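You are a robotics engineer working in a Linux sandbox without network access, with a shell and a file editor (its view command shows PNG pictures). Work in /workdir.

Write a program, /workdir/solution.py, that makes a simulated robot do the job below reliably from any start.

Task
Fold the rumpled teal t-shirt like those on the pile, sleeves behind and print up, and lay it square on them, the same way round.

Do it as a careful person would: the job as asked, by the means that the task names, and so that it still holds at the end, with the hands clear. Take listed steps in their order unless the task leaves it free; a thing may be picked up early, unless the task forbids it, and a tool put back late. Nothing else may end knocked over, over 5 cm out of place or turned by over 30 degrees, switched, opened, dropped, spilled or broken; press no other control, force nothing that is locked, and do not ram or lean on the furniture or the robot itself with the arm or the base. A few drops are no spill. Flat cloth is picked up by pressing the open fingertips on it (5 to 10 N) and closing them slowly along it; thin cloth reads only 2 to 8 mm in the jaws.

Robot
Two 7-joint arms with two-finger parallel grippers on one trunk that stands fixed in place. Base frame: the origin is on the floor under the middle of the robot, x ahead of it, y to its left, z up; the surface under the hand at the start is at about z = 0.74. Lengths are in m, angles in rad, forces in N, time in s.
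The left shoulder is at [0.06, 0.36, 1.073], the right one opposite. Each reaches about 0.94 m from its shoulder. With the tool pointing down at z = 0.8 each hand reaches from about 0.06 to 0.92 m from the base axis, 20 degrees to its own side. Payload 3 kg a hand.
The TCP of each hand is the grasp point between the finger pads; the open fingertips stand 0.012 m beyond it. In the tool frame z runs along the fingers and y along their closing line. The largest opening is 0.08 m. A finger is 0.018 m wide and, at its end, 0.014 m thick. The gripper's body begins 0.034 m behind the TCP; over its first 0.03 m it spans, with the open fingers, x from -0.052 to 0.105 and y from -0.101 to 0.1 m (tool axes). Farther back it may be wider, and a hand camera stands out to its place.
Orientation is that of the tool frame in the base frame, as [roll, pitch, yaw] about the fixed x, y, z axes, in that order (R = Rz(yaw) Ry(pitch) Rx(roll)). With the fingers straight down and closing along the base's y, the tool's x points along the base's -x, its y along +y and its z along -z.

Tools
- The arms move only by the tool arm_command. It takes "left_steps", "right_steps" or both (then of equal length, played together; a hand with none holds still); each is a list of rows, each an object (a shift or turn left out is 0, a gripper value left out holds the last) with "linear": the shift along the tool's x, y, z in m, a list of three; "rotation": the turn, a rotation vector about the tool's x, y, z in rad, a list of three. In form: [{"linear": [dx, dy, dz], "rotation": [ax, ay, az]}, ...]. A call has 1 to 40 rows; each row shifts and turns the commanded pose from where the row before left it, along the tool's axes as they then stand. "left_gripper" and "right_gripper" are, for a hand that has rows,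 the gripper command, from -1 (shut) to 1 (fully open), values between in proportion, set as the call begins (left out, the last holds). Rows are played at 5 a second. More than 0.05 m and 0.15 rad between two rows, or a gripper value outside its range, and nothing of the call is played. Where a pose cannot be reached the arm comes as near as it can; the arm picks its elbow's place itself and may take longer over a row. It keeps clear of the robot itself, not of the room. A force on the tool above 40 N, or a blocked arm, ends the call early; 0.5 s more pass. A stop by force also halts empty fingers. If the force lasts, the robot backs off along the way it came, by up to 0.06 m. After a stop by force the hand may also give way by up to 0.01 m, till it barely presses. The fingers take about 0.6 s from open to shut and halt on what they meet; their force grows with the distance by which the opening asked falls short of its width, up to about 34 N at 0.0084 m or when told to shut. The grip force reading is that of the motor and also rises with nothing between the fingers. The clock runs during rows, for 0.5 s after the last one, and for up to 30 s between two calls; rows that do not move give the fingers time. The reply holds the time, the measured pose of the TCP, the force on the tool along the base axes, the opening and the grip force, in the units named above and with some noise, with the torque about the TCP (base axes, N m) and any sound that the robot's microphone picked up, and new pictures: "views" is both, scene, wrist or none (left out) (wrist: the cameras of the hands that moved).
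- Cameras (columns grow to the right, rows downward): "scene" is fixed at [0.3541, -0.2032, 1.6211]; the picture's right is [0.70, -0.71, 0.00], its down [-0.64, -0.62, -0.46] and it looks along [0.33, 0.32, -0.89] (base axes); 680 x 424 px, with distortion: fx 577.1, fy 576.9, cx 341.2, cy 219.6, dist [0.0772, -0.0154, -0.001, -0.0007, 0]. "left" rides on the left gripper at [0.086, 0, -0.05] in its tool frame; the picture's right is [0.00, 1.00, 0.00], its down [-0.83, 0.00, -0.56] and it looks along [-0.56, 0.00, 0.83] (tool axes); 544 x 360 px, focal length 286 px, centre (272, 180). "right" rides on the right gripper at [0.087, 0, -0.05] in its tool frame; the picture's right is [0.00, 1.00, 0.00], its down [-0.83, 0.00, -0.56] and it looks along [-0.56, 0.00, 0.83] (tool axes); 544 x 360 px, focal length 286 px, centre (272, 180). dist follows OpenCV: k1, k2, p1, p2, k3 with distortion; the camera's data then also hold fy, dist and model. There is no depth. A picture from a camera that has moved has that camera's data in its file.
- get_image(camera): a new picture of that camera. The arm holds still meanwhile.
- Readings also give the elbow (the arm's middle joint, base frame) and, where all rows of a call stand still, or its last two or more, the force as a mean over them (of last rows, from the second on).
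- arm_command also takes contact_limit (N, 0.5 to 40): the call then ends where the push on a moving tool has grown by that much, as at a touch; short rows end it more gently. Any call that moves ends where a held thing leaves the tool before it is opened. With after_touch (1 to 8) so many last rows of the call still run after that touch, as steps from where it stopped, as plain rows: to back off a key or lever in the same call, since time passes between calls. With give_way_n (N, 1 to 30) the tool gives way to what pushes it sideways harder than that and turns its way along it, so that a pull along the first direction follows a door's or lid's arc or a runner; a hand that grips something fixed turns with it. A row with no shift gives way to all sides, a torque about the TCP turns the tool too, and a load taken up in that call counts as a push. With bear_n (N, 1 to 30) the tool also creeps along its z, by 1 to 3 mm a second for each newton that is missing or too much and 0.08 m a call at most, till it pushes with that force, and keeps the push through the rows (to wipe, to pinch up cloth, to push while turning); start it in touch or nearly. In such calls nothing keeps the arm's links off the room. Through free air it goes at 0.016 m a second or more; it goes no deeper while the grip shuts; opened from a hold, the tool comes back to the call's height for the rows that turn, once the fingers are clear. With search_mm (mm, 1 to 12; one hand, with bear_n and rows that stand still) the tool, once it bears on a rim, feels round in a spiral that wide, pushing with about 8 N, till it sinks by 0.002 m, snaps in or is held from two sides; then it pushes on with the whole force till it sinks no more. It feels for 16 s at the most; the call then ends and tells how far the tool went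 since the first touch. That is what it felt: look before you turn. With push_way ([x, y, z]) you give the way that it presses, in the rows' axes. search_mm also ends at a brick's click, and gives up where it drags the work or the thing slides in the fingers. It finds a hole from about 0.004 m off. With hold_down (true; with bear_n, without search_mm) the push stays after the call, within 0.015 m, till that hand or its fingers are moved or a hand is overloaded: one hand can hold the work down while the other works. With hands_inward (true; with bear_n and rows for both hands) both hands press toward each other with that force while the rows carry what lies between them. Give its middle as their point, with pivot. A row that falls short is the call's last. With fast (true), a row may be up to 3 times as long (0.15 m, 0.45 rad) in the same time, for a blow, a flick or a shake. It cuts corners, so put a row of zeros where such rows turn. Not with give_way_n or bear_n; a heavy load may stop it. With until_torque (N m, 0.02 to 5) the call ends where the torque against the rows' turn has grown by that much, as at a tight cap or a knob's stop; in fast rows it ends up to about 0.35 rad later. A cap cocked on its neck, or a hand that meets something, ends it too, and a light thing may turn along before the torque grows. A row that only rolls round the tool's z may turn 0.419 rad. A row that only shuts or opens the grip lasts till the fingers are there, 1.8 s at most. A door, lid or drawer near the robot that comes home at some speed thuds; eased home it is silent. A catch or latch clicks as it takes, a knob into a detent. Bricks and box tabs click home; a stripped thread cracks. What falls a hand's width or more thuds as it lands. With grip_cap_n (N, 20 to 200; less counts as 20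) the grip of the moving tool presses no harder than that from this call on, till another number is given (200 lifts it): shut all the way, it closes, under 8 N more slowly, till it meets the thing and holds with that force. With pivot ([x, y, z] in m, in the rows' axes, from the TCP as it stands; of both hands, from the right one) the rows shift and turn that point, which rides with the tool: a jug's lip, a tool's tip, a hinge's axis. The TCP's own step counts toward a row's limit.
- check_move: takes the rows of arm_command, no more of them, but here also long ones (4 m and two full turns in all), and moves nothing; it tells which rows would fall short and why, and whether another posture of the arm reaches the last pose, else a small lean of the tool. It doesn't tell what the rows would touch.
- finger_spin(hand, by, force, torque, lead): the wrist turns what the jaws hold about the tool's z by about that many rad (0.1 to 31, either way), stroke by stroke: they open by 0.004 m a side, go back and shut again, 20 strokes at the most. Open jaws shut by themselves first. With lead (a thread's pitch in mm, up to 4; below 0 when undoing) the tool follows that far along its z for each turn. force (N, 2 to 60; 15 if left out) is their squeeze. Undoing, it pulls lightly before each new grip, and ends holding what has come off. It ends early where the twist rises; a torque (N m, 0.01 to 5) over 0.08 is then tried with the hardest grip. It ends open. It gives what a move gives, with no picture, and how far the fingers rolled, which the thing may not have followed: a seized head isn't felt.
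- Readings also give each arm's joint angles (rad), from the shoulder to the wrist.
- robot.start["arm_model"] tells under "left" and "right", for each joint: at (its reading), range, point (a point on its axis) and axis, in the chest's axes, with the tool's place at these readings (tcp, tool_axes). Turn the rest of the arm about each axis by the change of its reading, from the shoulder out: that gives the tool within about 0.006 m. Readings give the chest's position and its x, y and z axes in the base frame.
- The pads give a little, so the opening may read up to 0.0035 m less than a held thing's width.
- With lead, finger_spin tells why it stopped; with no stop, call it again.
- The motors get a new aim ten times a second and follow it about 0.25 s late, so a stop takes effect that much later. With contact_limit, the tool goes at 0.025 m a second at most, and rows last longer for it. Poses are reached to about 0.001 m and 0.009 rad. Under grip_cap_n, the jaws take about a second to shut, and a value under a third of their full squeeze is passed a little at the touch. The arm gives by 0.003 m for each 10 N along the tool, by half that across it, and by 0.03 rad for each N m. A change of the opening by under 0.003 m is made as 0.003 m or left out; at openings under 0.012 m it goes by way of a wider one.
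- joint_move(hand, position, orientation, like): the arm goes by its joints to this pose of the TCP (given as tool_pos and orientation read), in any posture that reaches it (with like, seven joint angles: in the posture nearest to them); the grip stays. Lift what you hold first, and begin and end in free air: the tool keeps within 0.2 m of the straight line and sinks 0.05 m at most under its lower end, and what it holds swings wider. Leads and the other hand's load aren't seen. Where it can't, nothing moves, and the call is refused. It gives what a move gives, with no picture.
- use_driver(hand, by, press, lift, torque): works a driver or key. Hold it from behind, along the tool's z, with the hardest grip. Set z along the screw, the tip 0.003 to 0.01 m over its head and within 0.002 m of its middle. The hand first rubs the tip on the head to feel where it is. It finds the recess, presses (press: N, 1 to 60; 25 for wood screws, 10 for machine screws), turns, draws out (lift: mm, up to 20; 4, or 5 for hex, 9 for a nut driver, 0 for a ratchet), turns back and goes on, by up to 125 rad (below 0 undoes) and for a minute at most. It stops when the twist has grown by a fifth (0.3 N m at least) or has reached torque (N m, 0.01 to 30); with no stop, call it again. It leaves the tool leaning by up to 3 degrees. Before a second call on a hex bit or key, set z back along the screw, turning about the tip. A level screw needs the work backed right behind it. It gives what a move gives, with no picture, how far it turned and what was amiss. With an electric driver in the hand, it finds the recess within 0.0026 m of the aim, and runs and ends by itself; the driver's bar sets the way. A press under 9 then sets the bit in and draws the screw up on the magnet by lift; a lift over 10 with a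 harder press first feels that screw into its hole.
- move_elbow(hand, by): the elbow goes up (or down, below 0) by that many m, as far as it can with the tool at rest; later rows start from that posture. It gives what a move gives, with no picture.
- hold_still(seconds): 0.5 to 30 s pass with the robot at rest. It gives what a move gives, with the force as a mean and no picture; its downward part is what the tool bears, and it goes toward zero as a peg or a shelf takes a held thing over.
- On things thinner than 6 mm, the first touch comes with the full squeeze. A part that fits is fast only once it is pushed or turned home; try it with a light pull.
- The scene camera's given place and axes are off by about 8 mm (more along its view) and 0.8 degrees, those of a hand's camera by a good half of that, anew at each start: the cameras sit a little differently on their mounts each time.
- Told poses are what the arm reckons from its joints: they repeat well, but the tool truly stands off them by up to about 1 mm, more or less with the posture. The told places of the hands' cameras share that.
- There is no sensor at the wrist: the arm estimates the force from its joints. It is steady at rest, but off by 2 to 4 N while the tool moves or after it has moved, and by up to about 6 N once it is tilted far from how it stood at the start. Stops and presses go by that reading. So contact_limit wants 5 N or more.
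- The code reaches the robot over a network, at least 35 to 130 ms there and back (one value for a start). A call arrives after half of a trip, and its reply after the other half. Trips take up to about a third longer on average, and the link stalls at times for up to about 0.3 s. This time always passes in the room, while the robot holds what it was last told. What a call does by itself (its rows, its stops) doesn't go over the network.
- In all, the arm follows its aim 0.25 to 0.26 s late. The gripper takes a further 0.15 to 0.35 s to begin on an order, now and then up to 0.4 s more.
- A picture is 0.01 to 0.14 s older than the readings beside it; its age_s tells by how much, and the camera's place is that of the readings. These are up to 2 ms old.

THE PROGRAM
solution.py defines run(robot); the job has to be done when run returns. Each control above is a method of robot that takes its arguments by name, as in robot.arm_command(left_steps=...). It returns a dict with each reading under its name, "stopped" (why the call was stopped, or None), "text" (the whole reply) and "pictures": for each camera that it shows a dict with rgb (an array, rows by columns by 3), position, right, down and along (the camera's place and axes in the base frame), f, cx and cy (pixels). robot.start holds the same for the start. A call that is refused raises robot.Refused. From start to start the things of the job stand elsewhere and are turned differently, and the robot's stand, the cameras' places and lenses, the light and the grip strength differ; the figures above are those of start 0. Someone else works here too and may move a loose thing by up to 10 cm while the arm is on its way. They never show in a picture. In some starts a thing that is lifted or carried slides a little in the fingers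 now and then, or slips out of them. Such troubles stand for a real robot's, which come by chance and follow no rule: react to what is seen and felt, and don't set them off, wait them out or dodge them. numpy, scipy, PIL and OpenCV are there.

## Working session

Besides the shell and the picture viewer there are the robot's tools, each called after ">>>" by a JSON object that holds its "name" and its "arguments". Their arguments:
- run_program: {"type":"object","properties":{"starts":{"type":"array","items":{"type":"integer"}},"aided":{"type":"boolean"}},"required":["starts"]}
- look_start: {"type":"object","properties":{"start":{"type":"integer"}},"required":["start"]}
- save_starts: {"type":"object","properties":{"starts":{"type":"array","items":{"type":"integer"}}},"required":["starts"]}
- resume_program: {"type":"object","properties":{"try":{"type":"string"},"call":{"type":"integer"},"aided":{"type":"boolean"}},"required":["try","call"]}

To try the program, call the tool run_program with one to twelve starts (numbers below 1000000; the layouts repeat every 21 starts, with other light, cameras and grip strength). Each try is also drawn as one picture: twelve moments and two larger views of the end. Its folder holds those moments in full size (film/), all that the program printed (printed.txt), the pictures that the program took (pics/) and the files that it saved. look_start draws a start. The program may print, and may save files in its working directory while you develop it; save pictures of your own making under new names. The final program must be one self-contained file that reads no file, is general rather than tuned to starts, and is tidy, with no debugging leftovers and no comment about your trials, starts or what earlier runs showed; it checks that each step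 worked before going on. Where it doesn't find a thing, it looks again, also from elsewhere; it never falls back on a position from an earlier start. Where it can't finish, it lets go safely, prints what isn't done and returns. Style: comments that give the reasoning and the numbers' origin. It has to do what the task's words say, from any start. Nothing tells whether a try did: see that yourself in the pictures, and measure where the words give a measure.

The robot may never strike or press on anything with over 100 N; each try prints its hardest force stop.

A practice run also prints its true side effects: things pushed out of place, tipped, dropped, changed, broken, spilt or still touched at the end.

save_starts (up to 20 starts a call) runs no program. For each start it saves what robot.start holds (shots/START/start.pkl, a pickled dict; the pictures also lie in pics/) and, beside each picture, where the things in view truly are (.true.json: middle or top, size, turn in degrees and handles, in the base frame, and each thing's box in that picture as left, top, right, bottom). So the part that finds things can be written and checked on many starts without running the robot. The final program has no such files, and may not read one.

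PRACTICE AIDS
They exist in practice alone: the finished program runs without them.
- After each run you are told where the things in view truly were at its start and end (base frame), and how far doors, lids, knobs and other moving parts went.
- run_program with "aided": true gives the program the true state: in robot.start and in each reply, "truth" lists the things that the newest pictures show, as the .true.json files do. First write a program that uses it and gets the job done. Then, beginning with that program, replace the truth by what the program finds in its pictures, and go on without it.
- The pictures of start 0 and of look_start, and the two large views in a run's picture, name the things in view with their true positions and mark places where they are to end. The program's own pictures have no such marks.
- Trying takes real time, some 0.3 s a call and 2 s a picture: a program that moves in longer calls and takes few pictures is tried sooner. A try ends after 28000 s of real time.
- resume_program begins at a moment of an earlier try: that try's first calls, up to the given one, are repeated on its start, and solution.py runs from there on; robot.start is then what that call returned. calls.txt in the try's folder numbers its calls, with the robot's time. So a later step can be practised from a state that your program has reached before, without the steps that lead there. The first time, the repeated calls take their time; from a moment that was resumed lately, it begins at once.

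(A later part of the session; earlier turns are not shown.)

```bash
cd /workdir; sed -n 420,600p src/e_job.py; cat src/b_vision.py
```

```text
        direction = way(angle(normal) + slant)
        # The fingers straddle the line of the push through the pile's middle, so it does not turn.
        touch = (pile.origin - (PILE_SIZE[int(turn != 0)] / 2 + 0.012) * normal
                 - np.clip(0.09 * np.tan(slant), -0.025, 0.025) * across(normal))
        path = [touch - 0.025 * normal, *(touch + np.linspace(0, offset @ direction, 20)[:, None] * direction)]
        plans = []
        # Leaning keeps the gripper's body off a shirt on top; with the camera behind, the table limits that.
        for (flip, lean), hand in itertools.product(((np.pi, 0.5), (np.pi, 0.3), (0, 0.3)), HANDS[::-1]):
            poses = np.array([[*p, TABLE + 0.018, usual(hand, angle(normal) + flip), *(loaded * lean * normal)] for p in path])
            plans.append((hand, poses[np.maximum.accumulate(overreach(hand, poses)) < SPARE * loaded]))
        hand, poses = max(plans, key=lambda plan: len(plan[1]))
        if len(poses) < 3:
            raise Setback("the pile cannot be pushed from here")
        up = np.array([0, 0, 1, 0, 0, 0])
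        arms.move([{hand: poses[0] + 0.12 * up, OTHER[hand]: parked(OTHER[hand])}, {hand: poses[0] + 0.02 * up},
                   {hand: poses[0]}], jaws=0.08)
        # The fingers rise a little as they go, since pressing the pile down would jam it.
        arms.move([{hand: poses[1]}, {hand: poses[-1] + 0.004 * up}], step=0.005, contact_limit=15)
        arms.pile = Frame(pile.origin + arms.place(hand)[:2] - touch, heading)
        arms.move([{hand: arms.shifted(hand, at(-back * normal, rise))} for back, rise in ((0.015, 0.005), (0.04, 0.12))])

    def slide_pile(self, goal, loaded=False):
        """Push and look till the pile is at the goal. Returns the number of pushes."""
        for pushes in range(8):
            ahead, aside = self.arms.pile.local(goal.origin)
            if abs(aside) < 0.015 and (ahead < 0.025 or not loaded):
                return pushes
            self.push_pile(goal, np.sign(aside) * np.pi / 2 * (abs(aside) >= 0.015), loaded)
            self.find_pile(PILE_TOP + 0.02 * loaded)
        raise Setback("the pile would not slide")

    def pile_left(self):
        return self.arms.pile.world(FOLDED)[:, 1].max()

    def make_room(self, mask):
        """Push the pile off the bench, after taking the shirt away from it."""
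        if self.arms.pile.beyond(MAP[mask], PILE_SIZE).min() < 0.07 and self.pinch_corner(mask, ALL_WAYS, "left"):
            self.put_down(lifted=True)
        else:
            excess = self.pile_left() - (self.bench[1] - 0.28)
            self.slide_pile(Frame(self.arms.pile.origin - [0, excess], self.home.heading))
        return "heap"

    # -- after a setback

    def take_off_pile(self):
        """Pinch whatever lies on the pile, somewhere else each time, and take it to the bench."""
        pile = self.arms.pile
        self.picks += 1
        self.pinch_alone("right", at(pile.world(0.04 * way(2.4 * self.picks)), PILE_TOP + 0.002), pile.heading)
        self.put_down(lifted=True)
        return "heap"

    def put_down(self, lifted=False):
        """Lay whatever is still held on the bench, away from the pile, let go and raise the hands."""
        arms = self.arms
        for hand in sorted(arms.holding, key=lambda h: arms.place(h)[2]):
            if len(arms.holding) == 1 and (lifted or arms.place(hand)[2] > TABLE + 0.08):
                spot = np.array([self.bench[0] + 0.14, max(self.bench[1], self.pile_left() + 0.28)])
                high = max(arms.place(hand)[2], TABLE + 0.4)
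                arms.move([{OTHER[hand]: arms.shifted(OTHER[hand], [0, 0.1 * SIDE[OTHER[hand]], 0.08])},
                           {OTHER[hand]: parked(OTHER[hand])}])
                arms.carry([{hand: (point, INWARDS[hand] / 2)}
                            for point in (arms.place(hand) + [0, 0, 0.15], at(spot, high), at(spot, TABLE + 0.1))])
            arms.release([hand], opening=0.06, rise=0.04)
        arms.set_jaws(HANDS, 0.06)
        arms.move([{hand: arms.shifted(hand, [0, 0, max(0.01, 0.9 - arms.place(hand)[2])]) for hand in HANDS}])
        self.part_hands()

    def let_go(self):
        """Put down what is held; if that fails too, just open the jaws and rise."""
        for _ in range(2):
            with contextlib.suppress(Setback, self.arms.robot.Refused):
                return self.put_down()
            self.arms.holding.clear()

    # -- one step at a time

    def step(self):
        """Look whether the last step worked, do the next one, and return the new stage."""
        if self.stage == "stacked":
            return self.step_from_stacked()
        seen = self.look(TABLE + (0.01 if self.stage == "packet" else 0.003))
        if not seen:
            return self.take_off_pile()
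        mask, ink = seen
        if self.stage == "packet":
            return self.stack(mask)
        if self.stage == "strip":
            return self.fold_in_half(mask)
        if self.stage == "heap":
            return self.step_from_heap(mask)
        return self.step_from_laid(mask, area(ink) > 0.0002)

    def step_from_heap(self, mask):
        if self.pile_left() > self.bench[1] - 0.255:
            return self.make_room(mask)
        first = self.pinch_corner(mask, ALL_WAYS, "left")
        if not first:
            return self.take_off_pile()
        holder = self.pinch_lowest(first)
        self.arms.release([first], opening=0.08, rise=0.05)
        return self.shake_out(holder)

    def step_from_laid(self, mask, print_up):
        # A flat neck fits within 4.5 mm, other outlines hardly ever. A shirt that has just been
        # turned over by its shoulder is known to show its neck, if a little bent.
        neck, misfit = find_neck(mask, (1, -1) if self.stage == "shaken" else (-1,))
        shows = misfit < (0.0045 if self.stage == "shaken" else 0.0065)
        if neck.mirror > 0 or not shows:
            return self.shake_again(mask, mirrored=shows)
        side = self.stage == "tucked" and not print_up and self.far_side(mask, neck)
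        if side:
            return self.fold_far_side(*side)
        if self.turns >= 4:
            return self.shake_again(mask)
        # The near sleeve can hide the whole print, so only a print that is seen counts.
        return self.turn_over(mask, neck, tuck=print_up)

    def step_from_stacked(self):
        """Fold the shirt anew if it is not neat; else push the pile back, and see that it has ridden along."""
        fault = self.untidiness()
        # The measures are good to about a tenth, and a doubtful result is worth more as time runs on.
        allowed = 1 + 0.1 * self.refolds if self.arms.reading["time_s"] < REFOLD_UNTIL else 3
        if fault <= allowed and self.slide_pile(self.home, loaded=True):
            # Under the shirt the pile's place is known less well.
            fault = max(fault, self.untidiness() - 0.5)
        if fault > allowed:
            print("Folding anew, as the shirt does not lie neatly.")
            self.refolds += 1
            return self.take_off_pile()
        if fault > 1.2:
            print("Not done: the shirt is on the pile, but not as neat as the others.")
        return "done"

    def survey_and_fold(self):
        """Go step by step till the shirt lies on the pile, or there is no hope of it."""
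        self.survey()
        setbacks = 0
        while self.stage != "done":
            if setbacks >= 8 or self.arms.reading["time_s"] > TIME_ALLOWED and self.stage in ("heap", "shaken"):
                raise Setback("the shirt could not be folded and laid on the pile")
            try:
                self.stage, self.misses, setbacks = self.step(), 0, 0
            except Setback as setback:
                print(f"Trying again, as {setback}.")
                self.misses, setbacks = self.misses + 1, setbacks + 1
                if self.stage != "stacked" and (not isinstance(setback, Miss) or self.misses > 2):
                    self.stage, self.misses = "heap", 0
                self.let_go()

    def restore_pile(self):
        """If the job was given up, the pile may still have to go back."""
        if self.home and self.stage != "done":
            self.slide_pile(self.home, loaded=True)

    def withdraw(self):
        self.arms.move([{hand: parked(hand) for hand in HANDS}], jaws=0.08)


def run(robot):
    job = Job(robot)
    for part in (job.survey_and_fold, job.restore_pile, job.withdraw):
        try:
            part()
        except (Setback, robot.Refused) as reason:
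            print(f"Not done: {reason}.")
            job.let_go()
# ---------------------------------------------------------------- pictures

# Pictures are redrawn as maps of the table: rows run towards the robot, columns to its right.
CELL = 0.002
MAP_CORNER = np.array([1.2, 0.95])
MAP = MAP_CORNER - CELL * np.stack(np.mgrid[:550, :900], -1)


def project(picture, points):
    """Pixels of points in a hand camera's picture."""
    d = np.asarray(points, float) - picture["position"]
    depth = np.maximum(d @ picture["along"], 1e-3)
    return np.stack([picture["cx"] + picture["f"] * (d @ picture["right"]) / depth,
                     picture["cy"] + picture["f"] * (d @ picture["down"]) / depth], -1)


def redraw(picture, z):
    """The picture as a map of the level z, black where the camera does not look."""
    pixels = project(picture, np.dstack([MAP, np.full(MAP.shape[:2], z)])).astype("f4")
    return cv2.remap(picture["rgb"].astype("f4"), pixels[..., 0], pixels[..., 1], cv2.INTER_LINEAR)


def teal(image):
    """Green against red is 0.3 on the cloth, and 0 or less on table, floor and robot."""
    red, green, _ = cv2.split(cv2.GaussianBlur(image, (0, 0), 0.8))
    return (green - red) / (green + red + 12) > 0.09


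def area(mask):
    return mask.sum() * CELL ** 2


def regions(mask, least):
    """The connected parts of a mask of at least that area (m²), largest first."""
    labels, count = ndimage.label(mask)
    areas = np.bincount(labels.ravel(), minlength=count + 1)[1:] * CELL ** 2
    return [labels == i + 1 for i in np.argsort(-areas) if areas[i] >= least]


def cloth_and_print(image):
    """Masks of all cloth, and of what it encloses that is brighter than itself."""
    plain = ndimage.binary_opening(teal(image))
    cloth = ndimage.binary_fill_holes(plain)
    red = image[..., 0]
    return cloth, cloth & ~plain & (red > 1.5 * np.median(red[plain]) if plain.any() else False)


def edge_distance(mask):
    """A function for the distance of points from the mask's edge, negative inside."""
    field = CELL * (cv2.distanceTransform((~mask).astype("u1"), cv2.DIST_L2, 5)
                    - cv2.distanceTransform(mask.astype("u1"), cv2.DIST_L2, 5))
    return lambda points: ndimage.map_coordinates(
        field, np.moveaxis((MAP_CORNER - points) / CELL, -1, 0), order=1, mode="nearest")


def rim(mask):
    """The points along the outline of a mask, in order."""
    contours, _ = cv2.findContours(mask.astype("u1"), cv2.RETR_EXTERNAL, cv2.CHAIN_APPROX_NONE)
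    column, row = max(contours, key=len)[:, 0].T
    return MAP[row, column]


def trace(corners, step=0.008):
    """Points along a line through these corners."""
    corners = np.asarray(corners, float)
    run = np.r_[0, np.cumsum(np.linalg.norm(np.diff(corners, axis=0), axis=1))]
    marks = np.linspace(0, run[-1], int(run[-1] / step) + 1)
    return np.stack([np.interp(marks, run, c) for c in corners.T], -1)


def settle(distance, outline, frame):
    """Shift and turn a frame till an outline given in it lies on the mask's edge.

    Returns the new frame and the outline's distances from the edge."""
    middle = outline.mean(0)

    def moved(x):
        turned = Frame((0, 0), frame.heading + x[2], frame.mirror)
        return Frame(frame.world(middle) + x[:2] - turned.world(middle), turned.heading, frame.mirror)

    # Misfits over 3 mm count for less and less, so a hidden stretch does not pull.
    fit = least_squares(lambda x: np.r_[distance(moved(x).world(outline)), 0.05 * x[:2], 0.01 * x[2]],
                        np.zeros(3), loss="cauchy", f_scale=0.003, x_scale=[1, 1, 8])
    return moved(fit.x), fit.fun[:-3]


# The outline of a folded shirt, from its middle towards the collar and to its side: the
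# shoulders slope, the collar's corners stand highest. Its print lies 45 mm below the middle.
FOLDED = trace([(0.097, 0), (0.106, 0.048), (0.088, 0.086), (-0.1, 0.084), (-0.106, 0.07),
                (-0.106, -0.07), (-0.1, -0.084), (0.088, -0.086), (0.106, -0.048), (0.097, 0)])
PRINT_BELOW = 0.045


def print_marks(image):
    """The middles of all prints in a map, each weighted by its brightness."""
    _, ink = cloth_and_print(image)
    marks = []
    for patch in regions(ndimage.binary_dilation(ink, iterations=5), 0.003):
        red = image[..., 0][patch]
        weight = np.maximum(red - np.percentile(red, 25) * 1.25, 0)
        marks.append(weight @ MAP[patch] / weight.sum())
    return marks


def find_folded(picture, z):
    """Frames of all folded shirts that show their print, the best fitting first."""
    image = redraw(picture, z)
    distance = edge_distance(cloth_and_print(image)[0])
    found = []
    for mark in print_marks(image):
        guesses = [Frame(mark + PRINT_BELOW * way(a), a) for a in np.arange(0, 2 * np.pi, 0.05)]
        guess = min(guesses, key=lambda f: np.minimum(np.abs(distance(f.world(FOLDED))), 0.02).mean())
        frame, gaps = settle(distance, FOLDED, guess)
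        if np.mean(np.abs(gaps) < 0.008) > 0.6 and gaps.max() < 0.02:
            found.append((np.abs(gaps).mean(), frame))
    return [frame for _, frame in sorted(found, key=lambda f: f[0])]


# Half the flat shirt's outline, measured in pictures: from the middle of the hem towards
# the collar, and towards one side.
LENGTH, HALF_WIDTH = 0.44, 0.154
COLLAR_CORNER, SLEEVE_TIP = np.array([LENGTH, 0.048]), np.array([0.335, 0.25])
NECK = trace([(0.433, -0.035), (0.427, -0.017), (0.427, 0.017), COLLAR_CORNER, (0.431, 0.062), (0.408, 0.125)], 0.005)
FLANK = trace([(0.397, 0.155), SLEEVE_TIP, (0.258, 0.198), (0.272, 0.16), (0, HALF_WIDTH)])


def find_neck(mask, mirrors):
    """Where the flat shirt's collar and far shoulder best fit the mask's edge. Returns frame and misfit.

    The frame's mirror is -1 with the collar to the left, and 1 with it to the right."""
    distance, places = edge_distance(mask), rim(mask)[::2, None]

    def misfit(frame, shifts=0):
        # Other cloth may hide an edge, but no edge can lie on the bare table.
        gaps = [distance(shifts + frame.world(part[::2])) for part in (NECK, FLANK)]
        neck, flank = (np.where(gap > 0, gap, np.minimum(-gap, 0.012)).mean(-1) for gap in gaps)
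        return neck + 0.15 * flank  # sleeve and flank swing about, so they count for less

    fits = []
    for mirror, turn in itertools.product(mirrors, np.arange(-1.2, 1.2, 0.1)):
        turned = Frame((0, 0), turn - mirror * np.pi / 2, mirror)
        shifts = places - turned.world(COLLAR_CORNER)
        fits.append(settle(distance, NECK, Frame(shifts[misfit(turned, shifts).argmin(), 0], turned.heading, mirror))[0])
    frame = min(fits, key=misfit)
    return frame, misfit(frame)


def is_sleeve(mask, corner):
    """Whether the outline has a dent, the armpit, close to a corner. Beside hem corners it is straight within 8 mm."""
    hull = cv2.convexHull(MAP[mask & (np.linalg.norm(MAP - corner, axis=-1) < 0.13)].astype("f4"))[:, 0]
    return edge_distance(mask)(trace([*hull, hull[0]])).max() > 0.0085


def tip(points, direction, inset=0.016):
    """Where to pinch the corner of the cloth that stands out farthest in a direction."""
    reach = points @ direction
    end = points[reach > reach.max() - 0.004]
    end = end[np.linalg.norm(end - end.mean(0), axis=1).argmin()]
    near = points[np.linalg.norm(points - end, axis=1) < 0.04]
    return end + inset * unit(near.mean(0) - end)


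def hem_corner(mask, neck):
    """Where to pinch the hem corner on the side of that shoulder."""
    return tip(MAP[mask], unit(neck.aside - 1.2 * neck.along))


def near_edge(mask):
    """A frame along the mask's near edge, from right to left, and how far that edge bulges."""
    columns = np.flatnonzero(mask.any(0))[35:-25]  # without the sloping shoulder and the hem
    x, y = MAP[len(mask) - 1 - mask[::-1, columns].argmax(0), columns].T
    line = np.polyfit(y, x, 1)
    start = y.min() - 25 * CELL
    return Frame((np.polyval(line, start), start), angle((line[0], 1)), -1), np.abs(np.polyval(line, y) - x).max()


def rectangle(mask):
    """Frame, size and filled share of the rectangle round a mask; the frame points about to the right."""
    outline = rim(mask)
    turned = min((Frame((0, 0), turn - np.pi / 2) for turn in np.arange(-0.5, 0.5, 0.01)),
                 key=lambda frame: np.ptp(frame.local(outline), axis=0).prod())
    local = turned.local(outline)
    size = np.ptp(local, axis=0) + CELL
    middle = turned.world((local.min(0) + local.max(0)) / 2)
    return Frame(middle, turned.heading), size, area(mask) / size.prod()


def end_corners(mask, frame, inset):
    """Where the hands pinch the two corners of the end that the frame points at."""
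    along, aside = frame.local(MAP[mask]).T
    grips = {}
    for hand, side in SIDE.items():
        out = (side * aside[along > along.max() - 0.04]).max() - 0.016
        grips[hand] = frame.world((along[np.abs(side * aside - out) < 0.008].max() - inset, side * out))
    return grips


def untidiness(picture, pile):
    """The worst fault of the shirt on the pile, as a share of what is allowed."""
    cloth, ink = cloth_and_print(redraw(picture, PILE_TOP + 0.012))
    top = next((part for part in regions(cloth, 0.004) if pile.beyond(MAP[part], PILE_SIZE).min() < -0.05), None)
    if top is None or not 0.0025 < area(ink & top) < 0.006:  # the whole print covers 0.004 m²
        return np.inf
    outline = pile.local(rim(top))
    size, middle = np.ptp(outline, axis=0), (outline.min(0) + outline.max(0)) / 2
    along, aside = (outline - middle).T
    sticks_out = max(out.max() - np.median(out[(out > 0) & (np.abs(other) < straight)])
                     for out, other, straight in ((aside, along, 0.085), (-aside, along, 0.085), (-along, aside, 0.06)))
    # The collar's corners stand out farthest, about 0.1 m apart.
    first = aside[along.argmax()]
    second = aside[np.where(np.abs(np.abs(aside - first) - 0.1) < 0.02, along, -1).argmax()]
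    print_off = pile.local(MAP[ink & top].mean(0)) - middle + (PRINT_BELOW - 0.012, 0)
    # Size and edges may be 25 mm off, and the pile's rounded sides reach 6 mm beyond the outline that
    # shows from above. A shirt of the pile fills 0.92 of its rectangle, one that is askew under 0.84.
    faults = [(size - PILE_SIZE).max() / 0.034, pile.beyond(rim(top), PILE_SIZE).max() / 0.027, sticks_out / 0.015,
              (1 - area(top) / size.prod()) / 0.16, abs(first + second) / 2 / 0.025, np.abs(print_off).max() / 0.025]
    return max(faults)
```

```bash
cd /workdir; cat src/c_arm.py src/d_arms.py; cat src/z_dev.py src/x6.py; cat pv.py neat.py
```

```text
# ---------------------------------------------------------------- the arms' geometry
#
# A pose is [x, y, z, heading, lean x, lean y]. The heading points from the hand's camera to
# its fingers, and the jaws close across it; the lean tips the fingers that way from straight
# down. The functions here take whole arrays of poses.

def shoulder(hand):
    return np.array([0.06, 0.36 * SIDE[hand], 1.073])


def tool_axes(poses):
    poses = np.asarray(poses, float)
    none = np.zeros(poses.shape[:-1])
    lean = Rotation.from_rotvec(np.stack([poses[..., 5], -poses[..., 4], none], -1))
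    spin = Rotation.from_rotvec(np.stack([none, none, poses[..., 3]], -1))
    return (lean * spin).as_matrix() @ np.diag([-1.0, 1.0, -1.0])


def usual(hand, heading):
    """The same heading within the wrist's range, whose middle points 0.8 rad inwards."""
    return wrap(heading + 0.8 * SIDE[hand]) - 0.8 * SIDE[hand]


def dot(a, b):
    return (a * b).sum(-1, keepdims=True)


SPARE = 0.009  # overreach keeps 19 mm from the outstretched arm's length; at need half of that is used


def overreach(hand, poses):
    """By about how many metres poses are out of reach; negative within it."""
    poses = np.asarray(poses, float)
    axes = tool_axes(poses)
    # The wrist lies 0.207 m behind the TCP and 0.088 m off the tool's axis (arm model).
    back = shoulder(hand) - (poses[..., :3] - 0.207 * axes[..., 2])
    along = dot(back, axes[..., 2])[..., 0]
    too_far = np.hypot(along, np.sqrt(dot(back, back)[..., 0] - along ** 2) - 0.088) - 0.70
    out = poses[..., :2] - shoulder(hand)[:2]
    radius = np.linalg.norm(out, axis=-1)
    # The last joint turns the heading 1.8 rad outwards and 3.35 rad inwards from straight out.
    outwards = SIDE[hand] * (poses[..., 3] - np.arctan2(out[..., 1], out[..., 0]))
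    twisted = 0.1 * np.maximum(outwards - 1.8, -3.35 - outwards)
    # Close to the shoulder the elbow cannot fold enough to point the fingers outwards.
    lean = dot(axes[..., :2, 2], out)[..., 0] / radius
    cramped = 0.2 * (lean - 1.3 * (radius - 0.25) - 1.2 * np.maximum(0, poses[..., 2] - 0.9))
    return np.max([too_far, twisted, cramped], axis=0)


# The lowest corners of the gripper's body and camera, in the tool's axes.
UNDERSIDE = np.array([(x, s * y, -0.034) for x, y in ((0.105, 0.025), (0.03, 0.1), (-0.03, 0.1), (-0.052, 0.04))
                      for s in (1, -1)])


def in_base(places, axes, points):
    return places[..., None, :3] + np.einsum("...ij,nj->...ni", axes, points)


def tip_height(lean):
    """How far the fingertips (12 mm beyond the TCP, 18 mm wide) reach below the TCP."""
    return 0.012 * np.cos(lean) + 0.009 * np.abs(np.sin(lean))


# Balls that cover gripper, camera and flange: place in the tool's axes, and radius.
HAND_BALLS = np.array([*((0, y, -0.07, 0.036) for y in np.linspace(-0.07, 0.07, 5)), (0.08, 0, -0.06, 0.032),
                       (0, 0, -0.13, 0.055), (0, 0, -0.17, 0.047), (0, 0, -0.21, 0.047), (0, 0, -0.25, 0.045)])
# Balls that cover the forearm, which bends round the wrist on its inner side: distance from
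# the wrist towards the elbow and towards that side, and radius.
FOREARM_BALLS = np.array([(0, 0, 0.052), (0, 0.04, 0.052), (0, 0.08, 0.052), (0.05, 0.08, 0.035), (0.1, 0.08, 0.035),
                          (0.15, 0.08, 0.035), (0.21, 0, 0.06), (0.26, 0, 0.06), (0.31, 0, 0.06)])
BALL_RADII = np.r_[HAND_BALLS[:, 3], FOREARM_BALLS[:, 2]].astype("f4")


class Linkage:
    """One arm's joints, from the robot's arm model. Each method takes a whole array of postures."""

    def __init__(self, hand, start):
        model = start["arm_model"][hand]
        self.side, self.rest, self.range = SIDE[hand], np.array(model["at"]), np.array(model["range"])
        self.points = np.array(model["point"] + [model["tcp"]]) + start["chest position"]
        self.axes, self.tool = np.array(model["axis"]), np.transpose(model["tool_axes"])

    def frames(self, joints):
        """The points on the joints' axes and the TCP, the joints' axes, and the tool's axes."""
        turned = np.tile(np.eye(3), (len(joints), 1, 1))
        points, axes = [np.tile(self.points[0], (len(joints), 1))], []
        for axis, link, change in zip(self.axes, np.diff(self.points, axis=0), (joints - self.rest).T):
            turned = turned @ Rotation.from_rotvec(np.outer(change, axis)).as_matrix()
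            axes.append(turned @ axis)
            points.append(points[-1] + turned @ link)
        return np.stack(points, 1), np.stack(axes, 1), turned @ self.tool

    def follow(self, joints, start, goals):
        """The postures after going straight to each goal pose, with the least joint motion, as the arm does."""
        joints = np.tile(joints, (len(goals), 1))
        steps = int(np.abs((goals - start) / [0.06, 0.06, 0.06, 0.3, 0.2, 0.2]).max()) + 1
        for share in np.minimum(np.arange(1, steps + 3) / steps, 1):
            poses = start + share * (goals - start)
            points, axes, tool = self.frames(joints)
            error = np.c_[poses[:, :3] - points[:, 7], Rotation.from_matrix(tool_axes(poses) @ tool.swapaxes(1, 2)).as_rotvec()]
            effect = np.dstack([np.cross(axes, points[:, 7:] - points[:, :7]), axes])
            joints += (effect @ np.linalg.solve(effect.swapaxes(1, 2) @ effect + 3e-4 * np.eye(6), error[..., None]))[..., 0]
        return joints

    def room(self, joints):
        """How far the joint nearest to its end is from it."""
        return np.minimum(joints - self.range[:, 0], self.range[:, 1] - joints).min(1)

    def balls(self, joints):
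        points, axes, tool = self.frames(joints)
        forearm = points[:, 4:5] + self.side * (FOREARM_BALLS[:, :1] * axes[:, 4:5] - FOREARM_BALLS[:, 1:2] * axes[:, 5:6])
        return np.concatenate([in_base(points[:, 7], tool, HAND_BALLS[:, :3]), forearm], 1).astype("f4")


def arm_gaps(left, right):
    """The gap between the arms for each pair out of two arrays of their balls. The robot stops at about 0.01."""
    squares = dot(left, left)[:, :, None] + dot(right, right)[..., 0] - 2 * np.tensordot(left, right, (2, 2))
    return (np.sqrt(np.abs(squares)) - BALL_RADII[:, None, None] - BALL_RADII).min((1, 3))


# ---------------------------------------------------------------- driving the arms

LEANS = [(0, 0)] + [r * way(a) for r in np.arange(0.15, 1.1, 0.15) for a in np.arange(12) * np.pi / 6]
EITHER_WAY = (0, np.pi)


class Arms:
    """Both arms with their jaws and cameras."""

    def __init__(self, robot):
        self.robot, self.reading = robot, robot.start
        self.links = {hand: Linkage(hand, robot.start) for hand in HANDS}
        self.aim = {}        # commanded places of hands that rest on something
        self.holding = set()
        self.pile = None     # its frame, with the heading towards the collar
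        self.edge = 0        # x of the table's near edge
        self.mount_error = {hand: np.zeros(6) for hand in HANDS}

    def place(self, hand):
        return np.array(self.reading[hand + "_tool_pos"], float)

    def axes(self, hand):
        return Rotation.from_euler("xyz", self.reading[hand + "_orientation"]).as_matrix()

    def pose(self, hand):
        axes = self.axes(hand)
        lean = axes[:2, 2] / np.sinc(np.arccos(np.clip(-axes[2, 2], -1, 1)) / np.pi)
        upright = Rotation.from_rotvec([-lean[1], lean[0], 0]).apply(axes[:, 1])
        return np.r_[self.place(hand), usual(hand, angle(upright) - np.pi / 2), lean]

    def shifted(self, hand, by):
        return self.pose(hand) + np.r_[by, 0, 0, 0]

    def joints(self, hand):
        return np.array(self.reading[hand + "_joint angles"], float)

    def gaps(self, poses):
        """The gap between the arms for each pair out of {hand: array of poses}, reached from where they are."""
        return arm_gaps(*(link.balls(link.follow(self.joints(hand), self.pose(hand), poses[hand]))
                          for hand, link in self.links.items()))

    # -- choosing how to hold the hands

    def options(self, hand, point, heading, swing=0.4, flips=None):
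        """The best poses at a point, with headings up to swing from the one wished, their costs and faults.

        With flips, the turns that may be added, they are poses for a pinch: the point is on
        the surface, and the hand leans only so that both fingertips stay level."""
        turns = np.linspace(-swing, swing, 2 * int(np.ceil(swing / 0.2)) + 1)
        if flips:
            rows = [(*(point[:2] - 0.006 * np.sin(lean) * way(h)), point[2] + tip_height(lean) + 0.0005,
                     h, *(lean * way(h)), abs(turn))
                    for turn, flip, lean in itertools.product(turns, flips, np.arange(-0.6, 0.51, 0.1))
                    for h in [usual(hand, heading + turn + flip)]]
        else:
            rows = [(*point, heading + turn, *lean, abs(turn)) for turn in turns for lean in LEANS]
        poses, turned = np.array(rows)[:, :6], np.array(rows)[:, 6]
        corners = in_base(poses, tool_axes(poses), UNDERSIDE)
        floor = np.where(corners[..., 0] > self.edge - 0.015, TABLE + 0.012, 0)
        if self.pile:
            floor[self.pile.beyond(corners, PILE_SIZE) < 0.025] = PILE_TOP + 0.003
        faults = np.maximum(overreach(hand, poses), 0) + np.maximum((floor - corners[..., 2]).max(1), 0)
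        # A centimetre of fault outweighs any lean, turn or twist of the wrist.
        costs = (100 * faults + 0.3 * turned + 0.3 * np.linalg.norm(poses[:, 4:], axis=1)
                 + 0.03 * np.abs(poses[:, 3] + 0.8 * SIDE[hand]))
        best = np.argsort(costs)[:120]
        return poses[best], costs[best], faults[best]

    def reaches(self, wishes, swing=0.4, flips=None, spare=0):
        """Whether each hand of {hand: (point, heading)} can get there, the other arm apart."""
        return all(self.options(hand, *wish, swing, flips)[2][0] <= spare for hand, wish in wishes.items())

    def plan(self, stages, swing=0.4, flips=None):
        """Poses for a list of {hand: (point, heading)}, and by how much the worst falls short.

        The arms' joints are followed along the way, to keep them off their ends and the arms apart."""
        joints, last = {hand: self.joints(hand) for hand in HANDS}, {hand: self.pose(hand) for hand in HANDS}
        path, worst = [], 0
        for wishes in stages:
            poses, costs, faults, postures = {}, {}, {}, {}
            for hand, link in self.links.items():
                if hand not in wishes:
                    poses[hand], costs[hand], faults[hand] = last[hand][None], np.zeros(1), np.zeros(1)
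                else:
                    poses[hand], costs[hand], faults[hand] = self.options(hand, *wishes[hand], swing, flips)
                postures[hand] = link.follow(joints[hand], last[hand], poses[hand])
                costs[hand] = (costs[hand] + 4 * np.maximum(0.15 - link.room(postures[hand]), 0)
                               + 0.2 * np.linalg.norm(poses[hand][:, 4:] - last[hand][4:], axis=1) * (not flips))
            gaps = arm_gaps(*(link.balls(postures[hand]) for hand, link in self.links.items()))
            total = 25 * np.maximum(0.05 - gaps, 0) + 100 * np.maximum(0.02 - gaps, 0) + np.add.outer(costs["left"], costs["right"])
            pair = np.unravel_index(total.argmin(), total.shape)
            for hand, i in zip(HANDS, pair):
                joints[hand], last[hand] = postures[hand][i], poses[hand][i]
                worst = max(worst, faults[hand][i], 0.015 - gaps[pair])
            path.append({hand: last[hand] for hand in wishes})
        return path, worst

    def carry(self, stages, swing=0.4, step=0.045):
        """Move through a list of {hand: (point, heading)}."""
        self.move(self.plan(stages, swing)[0], step)

    def turned(self, points, turn=0):
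        """{hand: point} with each hand's present heading plus turn."""
        return {hand: (point, self.pose(hand)[3] + turn) for hand, point in points.items()}

    # -- moving

    def command(self, **arguments):
        self.reading = self.robot.arm_command(**arguments)
        for hand in list(self.holding):
            if self.reading[hand + "_width"] < 0.0007:  # empty jaws read 0, cloth 2 mm or more
                self.holding.discard(hand)
                raise Setback(f"the cloth slipped from the {hand} hand")
        return self.reading["stopped"]

    def move(self, stages, step=0.045, jaws=None, **limits):
        """Go straight from each {hand: pose} to the next. Returns True if a limit ended it.

        jaws is the opening to set, one for all hands that move or {hand: opening}."""
        hands = [hand for hand in HANDS if any(hand in stage for stage in stages)]
        now = {hand: np.r_[self.aim.pop(hand, self.place(hand)), self.pose(hand)[3:]] for hand in hands}
        axes = {hand: self.axes(hand) for hand in hands}
        rows = {hand: [] for hand in hands}
        for stage in stages:
            change = {hand: stage.get(hand, now[hand]) - now[hand] for hand in hands}
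            count = int(max(max(np.linalg.norm(c[:3]) / step, np.linalg.norm(c[3:]) / 0.125)
                            for c in change.values())) + 1
            for hand, _ in itertools.product(hands, range(count)):
                now[hand] = now[hand] + change[hand] / count
                turn = Rotation.from_matrix(axes[hand].T @ tool_axes(now[hand])).as_rotvec()
                turn /= max(1, np.linalg.norm(turn) / 0.148)
                rows[hand].append({"linear": (axes[hand].T @ change[hand][:3] / count).tolist(),
                                   "rotation": turn.tolist()})
                axes[hand] = axes[hand] @ Rotation.from_rotvec(turn).as_matrix()
        for first in range(0, len(rows[hands[0]]), 40):
            arguments = {hand + "_steps": rows[hand][first:first + 40] for hand in hands}
            if jaws is not None:
                arguments.update({hand + "_gripper": (jaws[hand] if isinstance(jaws, dict) else jaws) / 0.04 - 1
                                  for hand in hands})
            stopped = self.command(**arguments, **limits)
            if stopped and limits:
                return True
            if stopped:
                raise Setback(stopped)
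        return False

    def set_elbow(self, hand, outwards=0.0):
        """Swing the elbow straight up, or about that many rad outwards, with the hand in free air.

        Left to themselves the elbows wander, till the forearms meet or a shoulder joint is at its end."""
        like = self.joints(hand)
        bearing = -SIDE[hand] * angle(self.place(hand) - shoulder(hand))
        like[[0, 1, 2, 4]] = np.array([bearing, 0.3, 0, 0]) + outwards * np.array([-1, 0.5, 1.6, -0.8])
        if np.abs(like - self.joints(hand))[[0, 2]].max() > 0.35:
            # If it is refused, the moves that follow are planned for the posture that the arm has.
            with contextlib.suppress(self.robot.Refused):
                self.reading = self.robot.joint_move(hand=hand, position=self.place(hand).tolist(), like=like.tolist(),
                                                     orientation=list(self.reading[hand + "_orientation"]))

    def set_jaws(self, hands, opening):
        # Rows that barely move, since a row that stands still waits for the slowly closing jaws.
        arguments = {}
        for hand in hands:
            arguments[hand + "_steps"] = [{"linear": [0.0002 * sign, 0, 0]} for sign in (1, -1)]
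            arguments[hand + "_gripper"] = opening / 0.04 - 1
        self.command(**arguments)

    def pinch(self, wishes, swing=0.4, opening=0.03, clear=0.07, flips=EITHER_WAY, least=0.001):
        """Press the open fingertips on the cloth at {hand: (point, heading)} and close them.

        It is a miss unless all jaws then read more than least."""
        (poses,), fault = self.plan([{hand: (at(p, TABLE) if len(p) == 2 else p, heading)
                                      for hand, (p, heading) in wishes.items()}], swing, flips)
        if fault > 0.012:
            raise Miss("the cloth is out of reach")
        # The steps shrink towards the table, as the arm overshoots a sudden stop. The cloth's
        # own thickness then gives the 5 to 10 N of pressure.
        self.move([{hand: pose + [0, 0, above, 0, 0, 0] for hand, pose in poses.items()}
                   for above in (clear, 0.022, 0.009, 0.003, 0)], jaws=opening)
        if max(np.linalg.norm(self.place(hand) - pose[:3]) for hand, pose in poses.items()) > 0.025:
            raise Miss("a hand did not get to the cloth")
        self.aim.update({hand: pose[:3] for hand, pose in poses.items()})
        self.set_jaws(poses, 0.013)  # gather the cloth first, then squeeze it
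        self.set_jaws(poses, 0)
        # Jaws that met a thick bunch halt with under 10 N; shut anew, they press with over 20 N.
        weak = [hand for hand in poses if self.reading[hand + "_finger_force"] < 15]
        if weak:
            self.set_jaws(weak, max(self.reading[hand + "_width"] for hand in weak) + 0.003)
            self.set_jaws(weak, 0)
        caught = {hand for hand in poses if self.reading[hand + "_width"] > least}
        self.holding |= caught
        if caught != set(poses):
            raise Miss("the fingers missed the cloth")

    def stretch(self, direction, by):
        """Move the hands apart along a direction, gently. Returns the pull between them in N."""
        self.move([{hand: self.shifted(hand, at(SIDE[hand] * by / 2 * direction, 0)) for hand in HANDS}],
                  step=0.005, contact_limit=8)
        return np.subtract(self.reading["right_wrist_force"], self.reading["left_wrist_force"])[:2] @ direction / 2

    def release(self, hands, opening=0.03, rise=0.07):
        hands = list(hands)
        self.holding -= set(hands)
        self.set_jaws(hands, opening)
        self.move([{hand: self.shifted(hand, [0, 0, rise]) for hand in hands}])

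    def brush_off(self, direction):
        """Let go at the end of a fold, and brush on over the cloth.

        Its edge is doubled back in the jaws. The rear finger strokes it out, while the hand
        tips so that the front finger clears what lies ahead."""
        self.holding.clear()
        self.set_jaws(HANDS, 0.055)
        self.move([{hand: self.pose(hand) + np.r_[0.05 * direction, up, 0, 0.2 * direction] for hand in HANDS}
                   for up in (0.005, 0.07)], step=0.02)

    # -- cameras

    def raw_picture(self, hand):
        return self.robot.get_image(camera=hand)["pictures"][hand]

    def picture(self, hand):
        return remounted(self.raw_picture(hand), self.mount_error[hand])


def remounted(picture, error):
    """The picture with its camera shifted and turned by error, given in the camera's axes."""
    axes = np.transpose([picture["right"], picture["down"], picture["along"]])
    right, down, along = (axes @ Rotation.from_rotvec(error[3:]).as_matrix()).T
    return {**picture, "position": picture["position"] + axes @ error[:3],
            "right": right, "down": down, "along": along}


def camera_pose(target, heading, lean, distance, off_centre=(0, 0)):
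    """The pose from which a hand's camera sees the target that far off its axis (tangents)."""
    pose = np.r_[0, 0, 0, heading, lean * way(heading)]
    right, down = off_centre
    ray = unit([-0.56 - 0.83 * down, right, 0.83 - 0.56 * down])  # the camera's axes in the tool's
    pose[:3] = target - tool_axes(pose) @ ([0.086, 0, -0.05] + distance * ray)
    return pose


def parked(hand):
    return np.array([0.42, 0.56 * SIDE[hand], 1.06, -0.5 * SIDE[hand], 0, 0])


import pickle,time,os,sys,traceback
np.set_printoptions(precision=3,suppress=True,linewidth=220)
def note(*a):
    with open('log.txt','a') as f: print(*[round(float(x),4) if isinstance(x,(float,np.floating)) else x for x in a],file=f)
class Tap:
    def __init__(s,r): s.r=r;s.start=r.start;s.n=0;s.Refused=r.Refused;s.truth=None;s.t=0;s.cap=400;s.t0=time.time();s.real=1e9;s.rec=[]
    def __getattr__(s,name):
        def f(**k):
            try: L=getattr(s.r,name)(**k)
            except s.Refused as e: note('REFUSED',name,e);raise
            s.n+=1;note(s.n,'t=%.1f'%L.get('time_s',0),name,*([k['hand'],np.round(k['like'],2),np.array(L[k['hand']+'_joint angles']),np.array(L[k['hand']+'_tool_pos'])-k['position'],L['stopped']] if name=='joint_move' else []));return L
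        return f
    def arm_command(s,**k):
        t=time.time();L=s.r.arm_command(**k);s.n+=1;s.t=L['time_s']
        who=[f.name for f in traceback.extract_stack() if f.name not in('arm_command','command','move','run','<module>','mv','pinch') or f.name=='pinch' and f.lineno<800][-2:]
        note(s.n,'t=%.1f'%L['time_s'],'/'.join(who),*[x for h in HANDS if h+'_steps' in k for x in (h[0].upper(),np.array(L[h+'_tool_pos']),'w%.1f'%(1000*L[h+'_width']),'g%.0f'%L[h+'_finger_force'],'fz%.0f'%L[h+'_wrist_force'][2])],(L['stopped'] or '')[:110],*[x[x.find('(row'):] for x in L['text'].split('\n') if 'out of reach' in x],'r%.0f'%(time.time()-t))
        with open('arms.pkl','ab') as f: pickle.dump((s.n,who,{k:v for k,v in L.items() if k not in('pictures','truth')}),f)
        return L
    def get_image(s,**k):
        L=s.r.get_image(**k);s.n+=1;s.truth=L.get('truth');return L
_pic=Arms.picture
def picture(s,hand):
    p=_pic(s,hand);st=[f.name for f in traceback.extract_stack()]
    name=[n for n in st if n not in('look','picture','<listcomp>','sight_pile','g','untidiness')][-1].replace('step',s.job.stage)
    c=s.job.bench+[0.16,0] if s.job.bench is not None else (0.6,0.1)
    if hand=='right' and 'pinch_lowest' not in st and s.pile: c=s.pile.origin
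    s.file='%03d_%s_%s.pkl'%(s.robot.n,name,hand[0]);s.D={'pic':p,'truth':s.robot.truth,'centre':c,'marks':[],'pile':s.pile and (s.pile.origin,s.pile.heading)}
    pickle.dump(s.D,open(s.file,'wb'));return p
Arms.picture=picture
_pinch=Arms.pinch
def pinch(s,wishes,*a,**k):
    if hasattr(s,'D'): s.D['marks']+=[w[0] for w in wishes.values()];pickle.dump(s.D,open(s.file,'wb'))
    try: return _pinch(s,wishes,*a,**k)
    finally: note('   pose',*[s.pose(h)[3:] for h in wishes])
Arms.pinch=pinch
_step=Job.step
def step(s):
    r=s.arms.robot
    if time.time()-r.t0>r.real+{'heap':0,'shaken':0,'turned':300,'tucked':600}.get(s.stage,1500): raise RuntimeError('cap')
    return _step(s)
Job.step=step
def begin(robot):
    job=Job(Tap(robot));job.arms.job=job.arms.robot.job=job;note(os.getcwd());return job
def snap(job):
    r=job.arms.robot;r.get_image(camera='scene')
    for t in r.truth or []:
        if t['name']=='teal t-shirt': note('   truth',np.array(t['own_corners']+[t['neck']]).round(2).tolist())

def spy(name,f,show):
    def g(*a,**k):
        r=f(*a,**k);note(name,*show(r,a));return r
    return g
find_neck=spy('fit',find_neck,lambda r,a:(r[0].mirror,r[1],r[0].origin,r[0].heading))
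rectangle=spy('rect',rectangle,lambda r,a:r[1:])
untidiness=spy('neat',untidiness,lambda r,a:(r,))
Job.far_side=spy('near',Job.far_side,lambda r,a:(r is not None,near_edge(a[1])[1],near_edge(a[1])[0].local([a[2].world((0.427,0)),hem_corner(a[1],near_edge(a[1])[0])])[:,1],wrap(a[2].heading-near_edge(a[1])[0].heading)))
Job.lay=spy('span',Job.lay,lambda r,a:(a[1],r))
Job.push_pile=spy('push',Job.push_pile,lambda r,a:(a[3],a[0].arms.pile.origin-a[1].origin))
Job.find_pile=spy('pile',Job.find_pile,lambda r,a:(r,a[0].arms.pile.origin,a[0].arms.pile.heading))
Job.choose_bench=spy('edge',Job.choose_bench,lambda r,a:(a[0].arms.edge,a[0].bench,a[0].home.origin,a[0].home.heading))
Job.shake_again=spy('again',Job.shake_again,lambda r,a:())
_step2=Job.step
def step(s):
    try: r=_step2(s);note('STAGE',r);return r
    except Setback as e: note('SETBACK',s.stage,e);raise
Job.step=step
_run=run
def run(robot):
    global Job
    job=begin(robot);job.arms.robot.real=4600;J=Job;Job=lambda r:job
    try:
        _run(job.arms.robot);snap(job);note('FINISHED',job.stage)
    except Exception:
        note(traceback.format_exc())
import sys,cv2,glob,numpy as np
rows=[]
for d in sys.argv[2:]:
  for c in ('left','right'):
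    rows.append(np.hstack([cv2.imread('runs/%s/pk_%s_%s.png'%(d,n,c))[:,32:512] for n in sys.argv[1].split(',')]))
im=np.vstack(rows);cv2.imwrite('m1.png',(255*(im/255.)**0.6).astype('u1'))
from masks import *
ims=[]
for f in files(sys.argv[1]):
    D=pickle.load(open(f,'rb'));pile=Frame(*D['pile']);T={t['name']:t for t in D['truth'] or []}
    r=0.00075;n=int(0.17/r);m=int(0.15/r);z=PILE_TOP+0.012
    A,B=np.meshgrid(-r*np.arange(-n,n),-r*np.arange(-m,m),indexing='ij')
    W=pile.world(np.stack([A,B],-1))
    uv=project(D['pic'],np.dstack([W,np.full_like(A,z)])).astype('f4')
    im=cv2.remap(D['pic']['rgb'],uv[...,0],uv[...,1],cv2.INTER_CUBIC)[...,::-1]
    im=np.ascontiguousarray((255*(im/255.)**0.65).astype('u1'))
    def px(q): l=pile.local(q);return (int(m-l[1]/r),int(n-l[0]/r))
    for q in pile.world(FOLDED): cv2.circle(im,px(q),1,(0,255,255),-1)
    t=T.get('teal t-shirt')
    if t:
        for i,q in enumerate(t['own_corners']+[t['neck']]): cv2.circle(im,px(q),3,[(0,0,255),(0,128,255),(255,0,255),(255,0,0),(255,255,255)][i],-1)
    cv2.putText(im,f[5:-4],(3,12),0,0.4,(0,0,0),1);ims.append(im)
    if len(sys.argv)>2: print(f,pile.origin.round(3),round(pile.heading,3),D['truth'])
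save(ims,4)
```

```bash
cd /workdir; ls runs | tail -8; cat t22.py; OMP_NUM_THREADS=1 python t22.py 024/35 024/57 024/38 024/31 | cut -c1-220; python neat.py '024_*/*from_stacked_r'
```

```text
024_start46
024_start48
024_start49
024_start50
024_start55
024_start57
025_start35
026_start39
from masks import *
np.set_printoptions(precision=2,suppress=True,linewidth=200)
for k in sys.argv[1:]:
    r,s=k.split('/');d='runs/%s_start%s'%(r,s);F=open(d+'/arms.pkl','rb');rec=[]
    while 1:
        try: rec.append(pickle.load(F))
        except EOFError: break
    A=Arms.__new__(Arms);print('==',k);c=0
    for n,who,L in rec:
        if who[0]=='stack' and who[1] in('carry','brush_off'):
            A.reading=L;P={h:A.pose(h) for h in HANDS};al=-across(unit(P['left'][:2]-P['right'][:2]))
            print(n,who[1][:5],'%.2f'%angle(al),*['%s z%.3f hd %.2f lean fwd %.2f left %.2f |'%(h[0],P[h][2],wrap(P[h][3]-angle(al)-INWARDS[h]),P[h][4:]@al,P[h][4:]@across(al)) for h in HANDS]);c+=1
            if c==4: break
== 024/35
201 carry -1.62 l z1.019 hd 0.02 lean fwd 0.01 left -0.30 | r z1.018 hd 0.02 lean fwd -0.02 left 0.44 |
202 carry -0.35 l z1.015 hd 0.01 lean fwd 0.69 left -0.58 | r z1.016 hd 0.01 lean fwd 0.00 left 0.01 |
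203 carry -0.33 l z0.812 hd -0.02 lean fwd 0.45 left -0.40 | r z0.812 hd -0.01 lean fwd 0.01 left -0.01 |
205 brush -0.33 l z0.881 hd -0.00 lean fwd 0.26 left -0.39 | r z0.881 hd -0.00 lean fwd -0.20 left -0.00 |
== 024/57
188 carry -1.55 l z1.017 hd -0.01 lean fwd 0.00 left -0.16 | r z1.017 hd -0.01 lean fwd 0.01 left 0.60 |
189 carry -0.33 l z1.017 hd 0.01 lean fwd 1.03 left -0.20 | r z1.020 hd 0.01 lean fwd 0.00 left 0.00 |
190 carry -0.33 l z0.813 hd 0.02 lean fwd 0.35 left -0.29 | r z0.813 hd 0.01 lean fwd 0.00 left 0.00 |
192 brush -0.31 l z0.881 hd -0.00 lean fwd 0.13 left -0.29 | r z0.881 hd -0.00 lean fwd -0.20 left -0.00 |
== 024/38
133 carry -1.51 l z1.015 hd 0.00 lean fwd 0.13 left -0.27 | r z1.015 hd -0.00 lean fwd -0.13 left 0.27 |
134 carry 0.33 l z1.017 hd -0.03 lean fwd 0.14 left -0.74 | r z1.013 hd -0.03 lean fwd -0.00 left 0.01 |
135 carry 0.31 l z0.813 hd -0.00 lean fwd 0.12 left -0.59 | r z0.811 hd -0.00 lean fwd 0.00 left -0.00 |
137 brush 0.31 l z0.883 hd 0.00 lean fwd -0.07 left -0.59 | r z0.881 hd 0.01 lean fwd -0.20 left 0.00 |
== 024/31
212 carry -1.63 l z1.016 hd -0.01 lean fwd 0.03 left -0.30 | r z1.017 hd -0.01 lean fwd -0.02 left 0.45 |
213 carry 0.07 l z1.015 hd -0.00 lean fwd 0.31 left -0.67 | r z1.014 hd -0.00 lean fwd -0.00 left 0.01 |
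214 carry 0.07 l z0.813 hd 0.01 lean fwd 0.21 left -0.41 | r z0.812 hd 0.01 lean fwd 0.02 left 0.15 |
216 brush 0.07 l z0.882 hd 0.02 lean fwd 0.01 left -0.41 | r z0.882 hd 0.01 lean fwd -0.19 left 0.14 |
```

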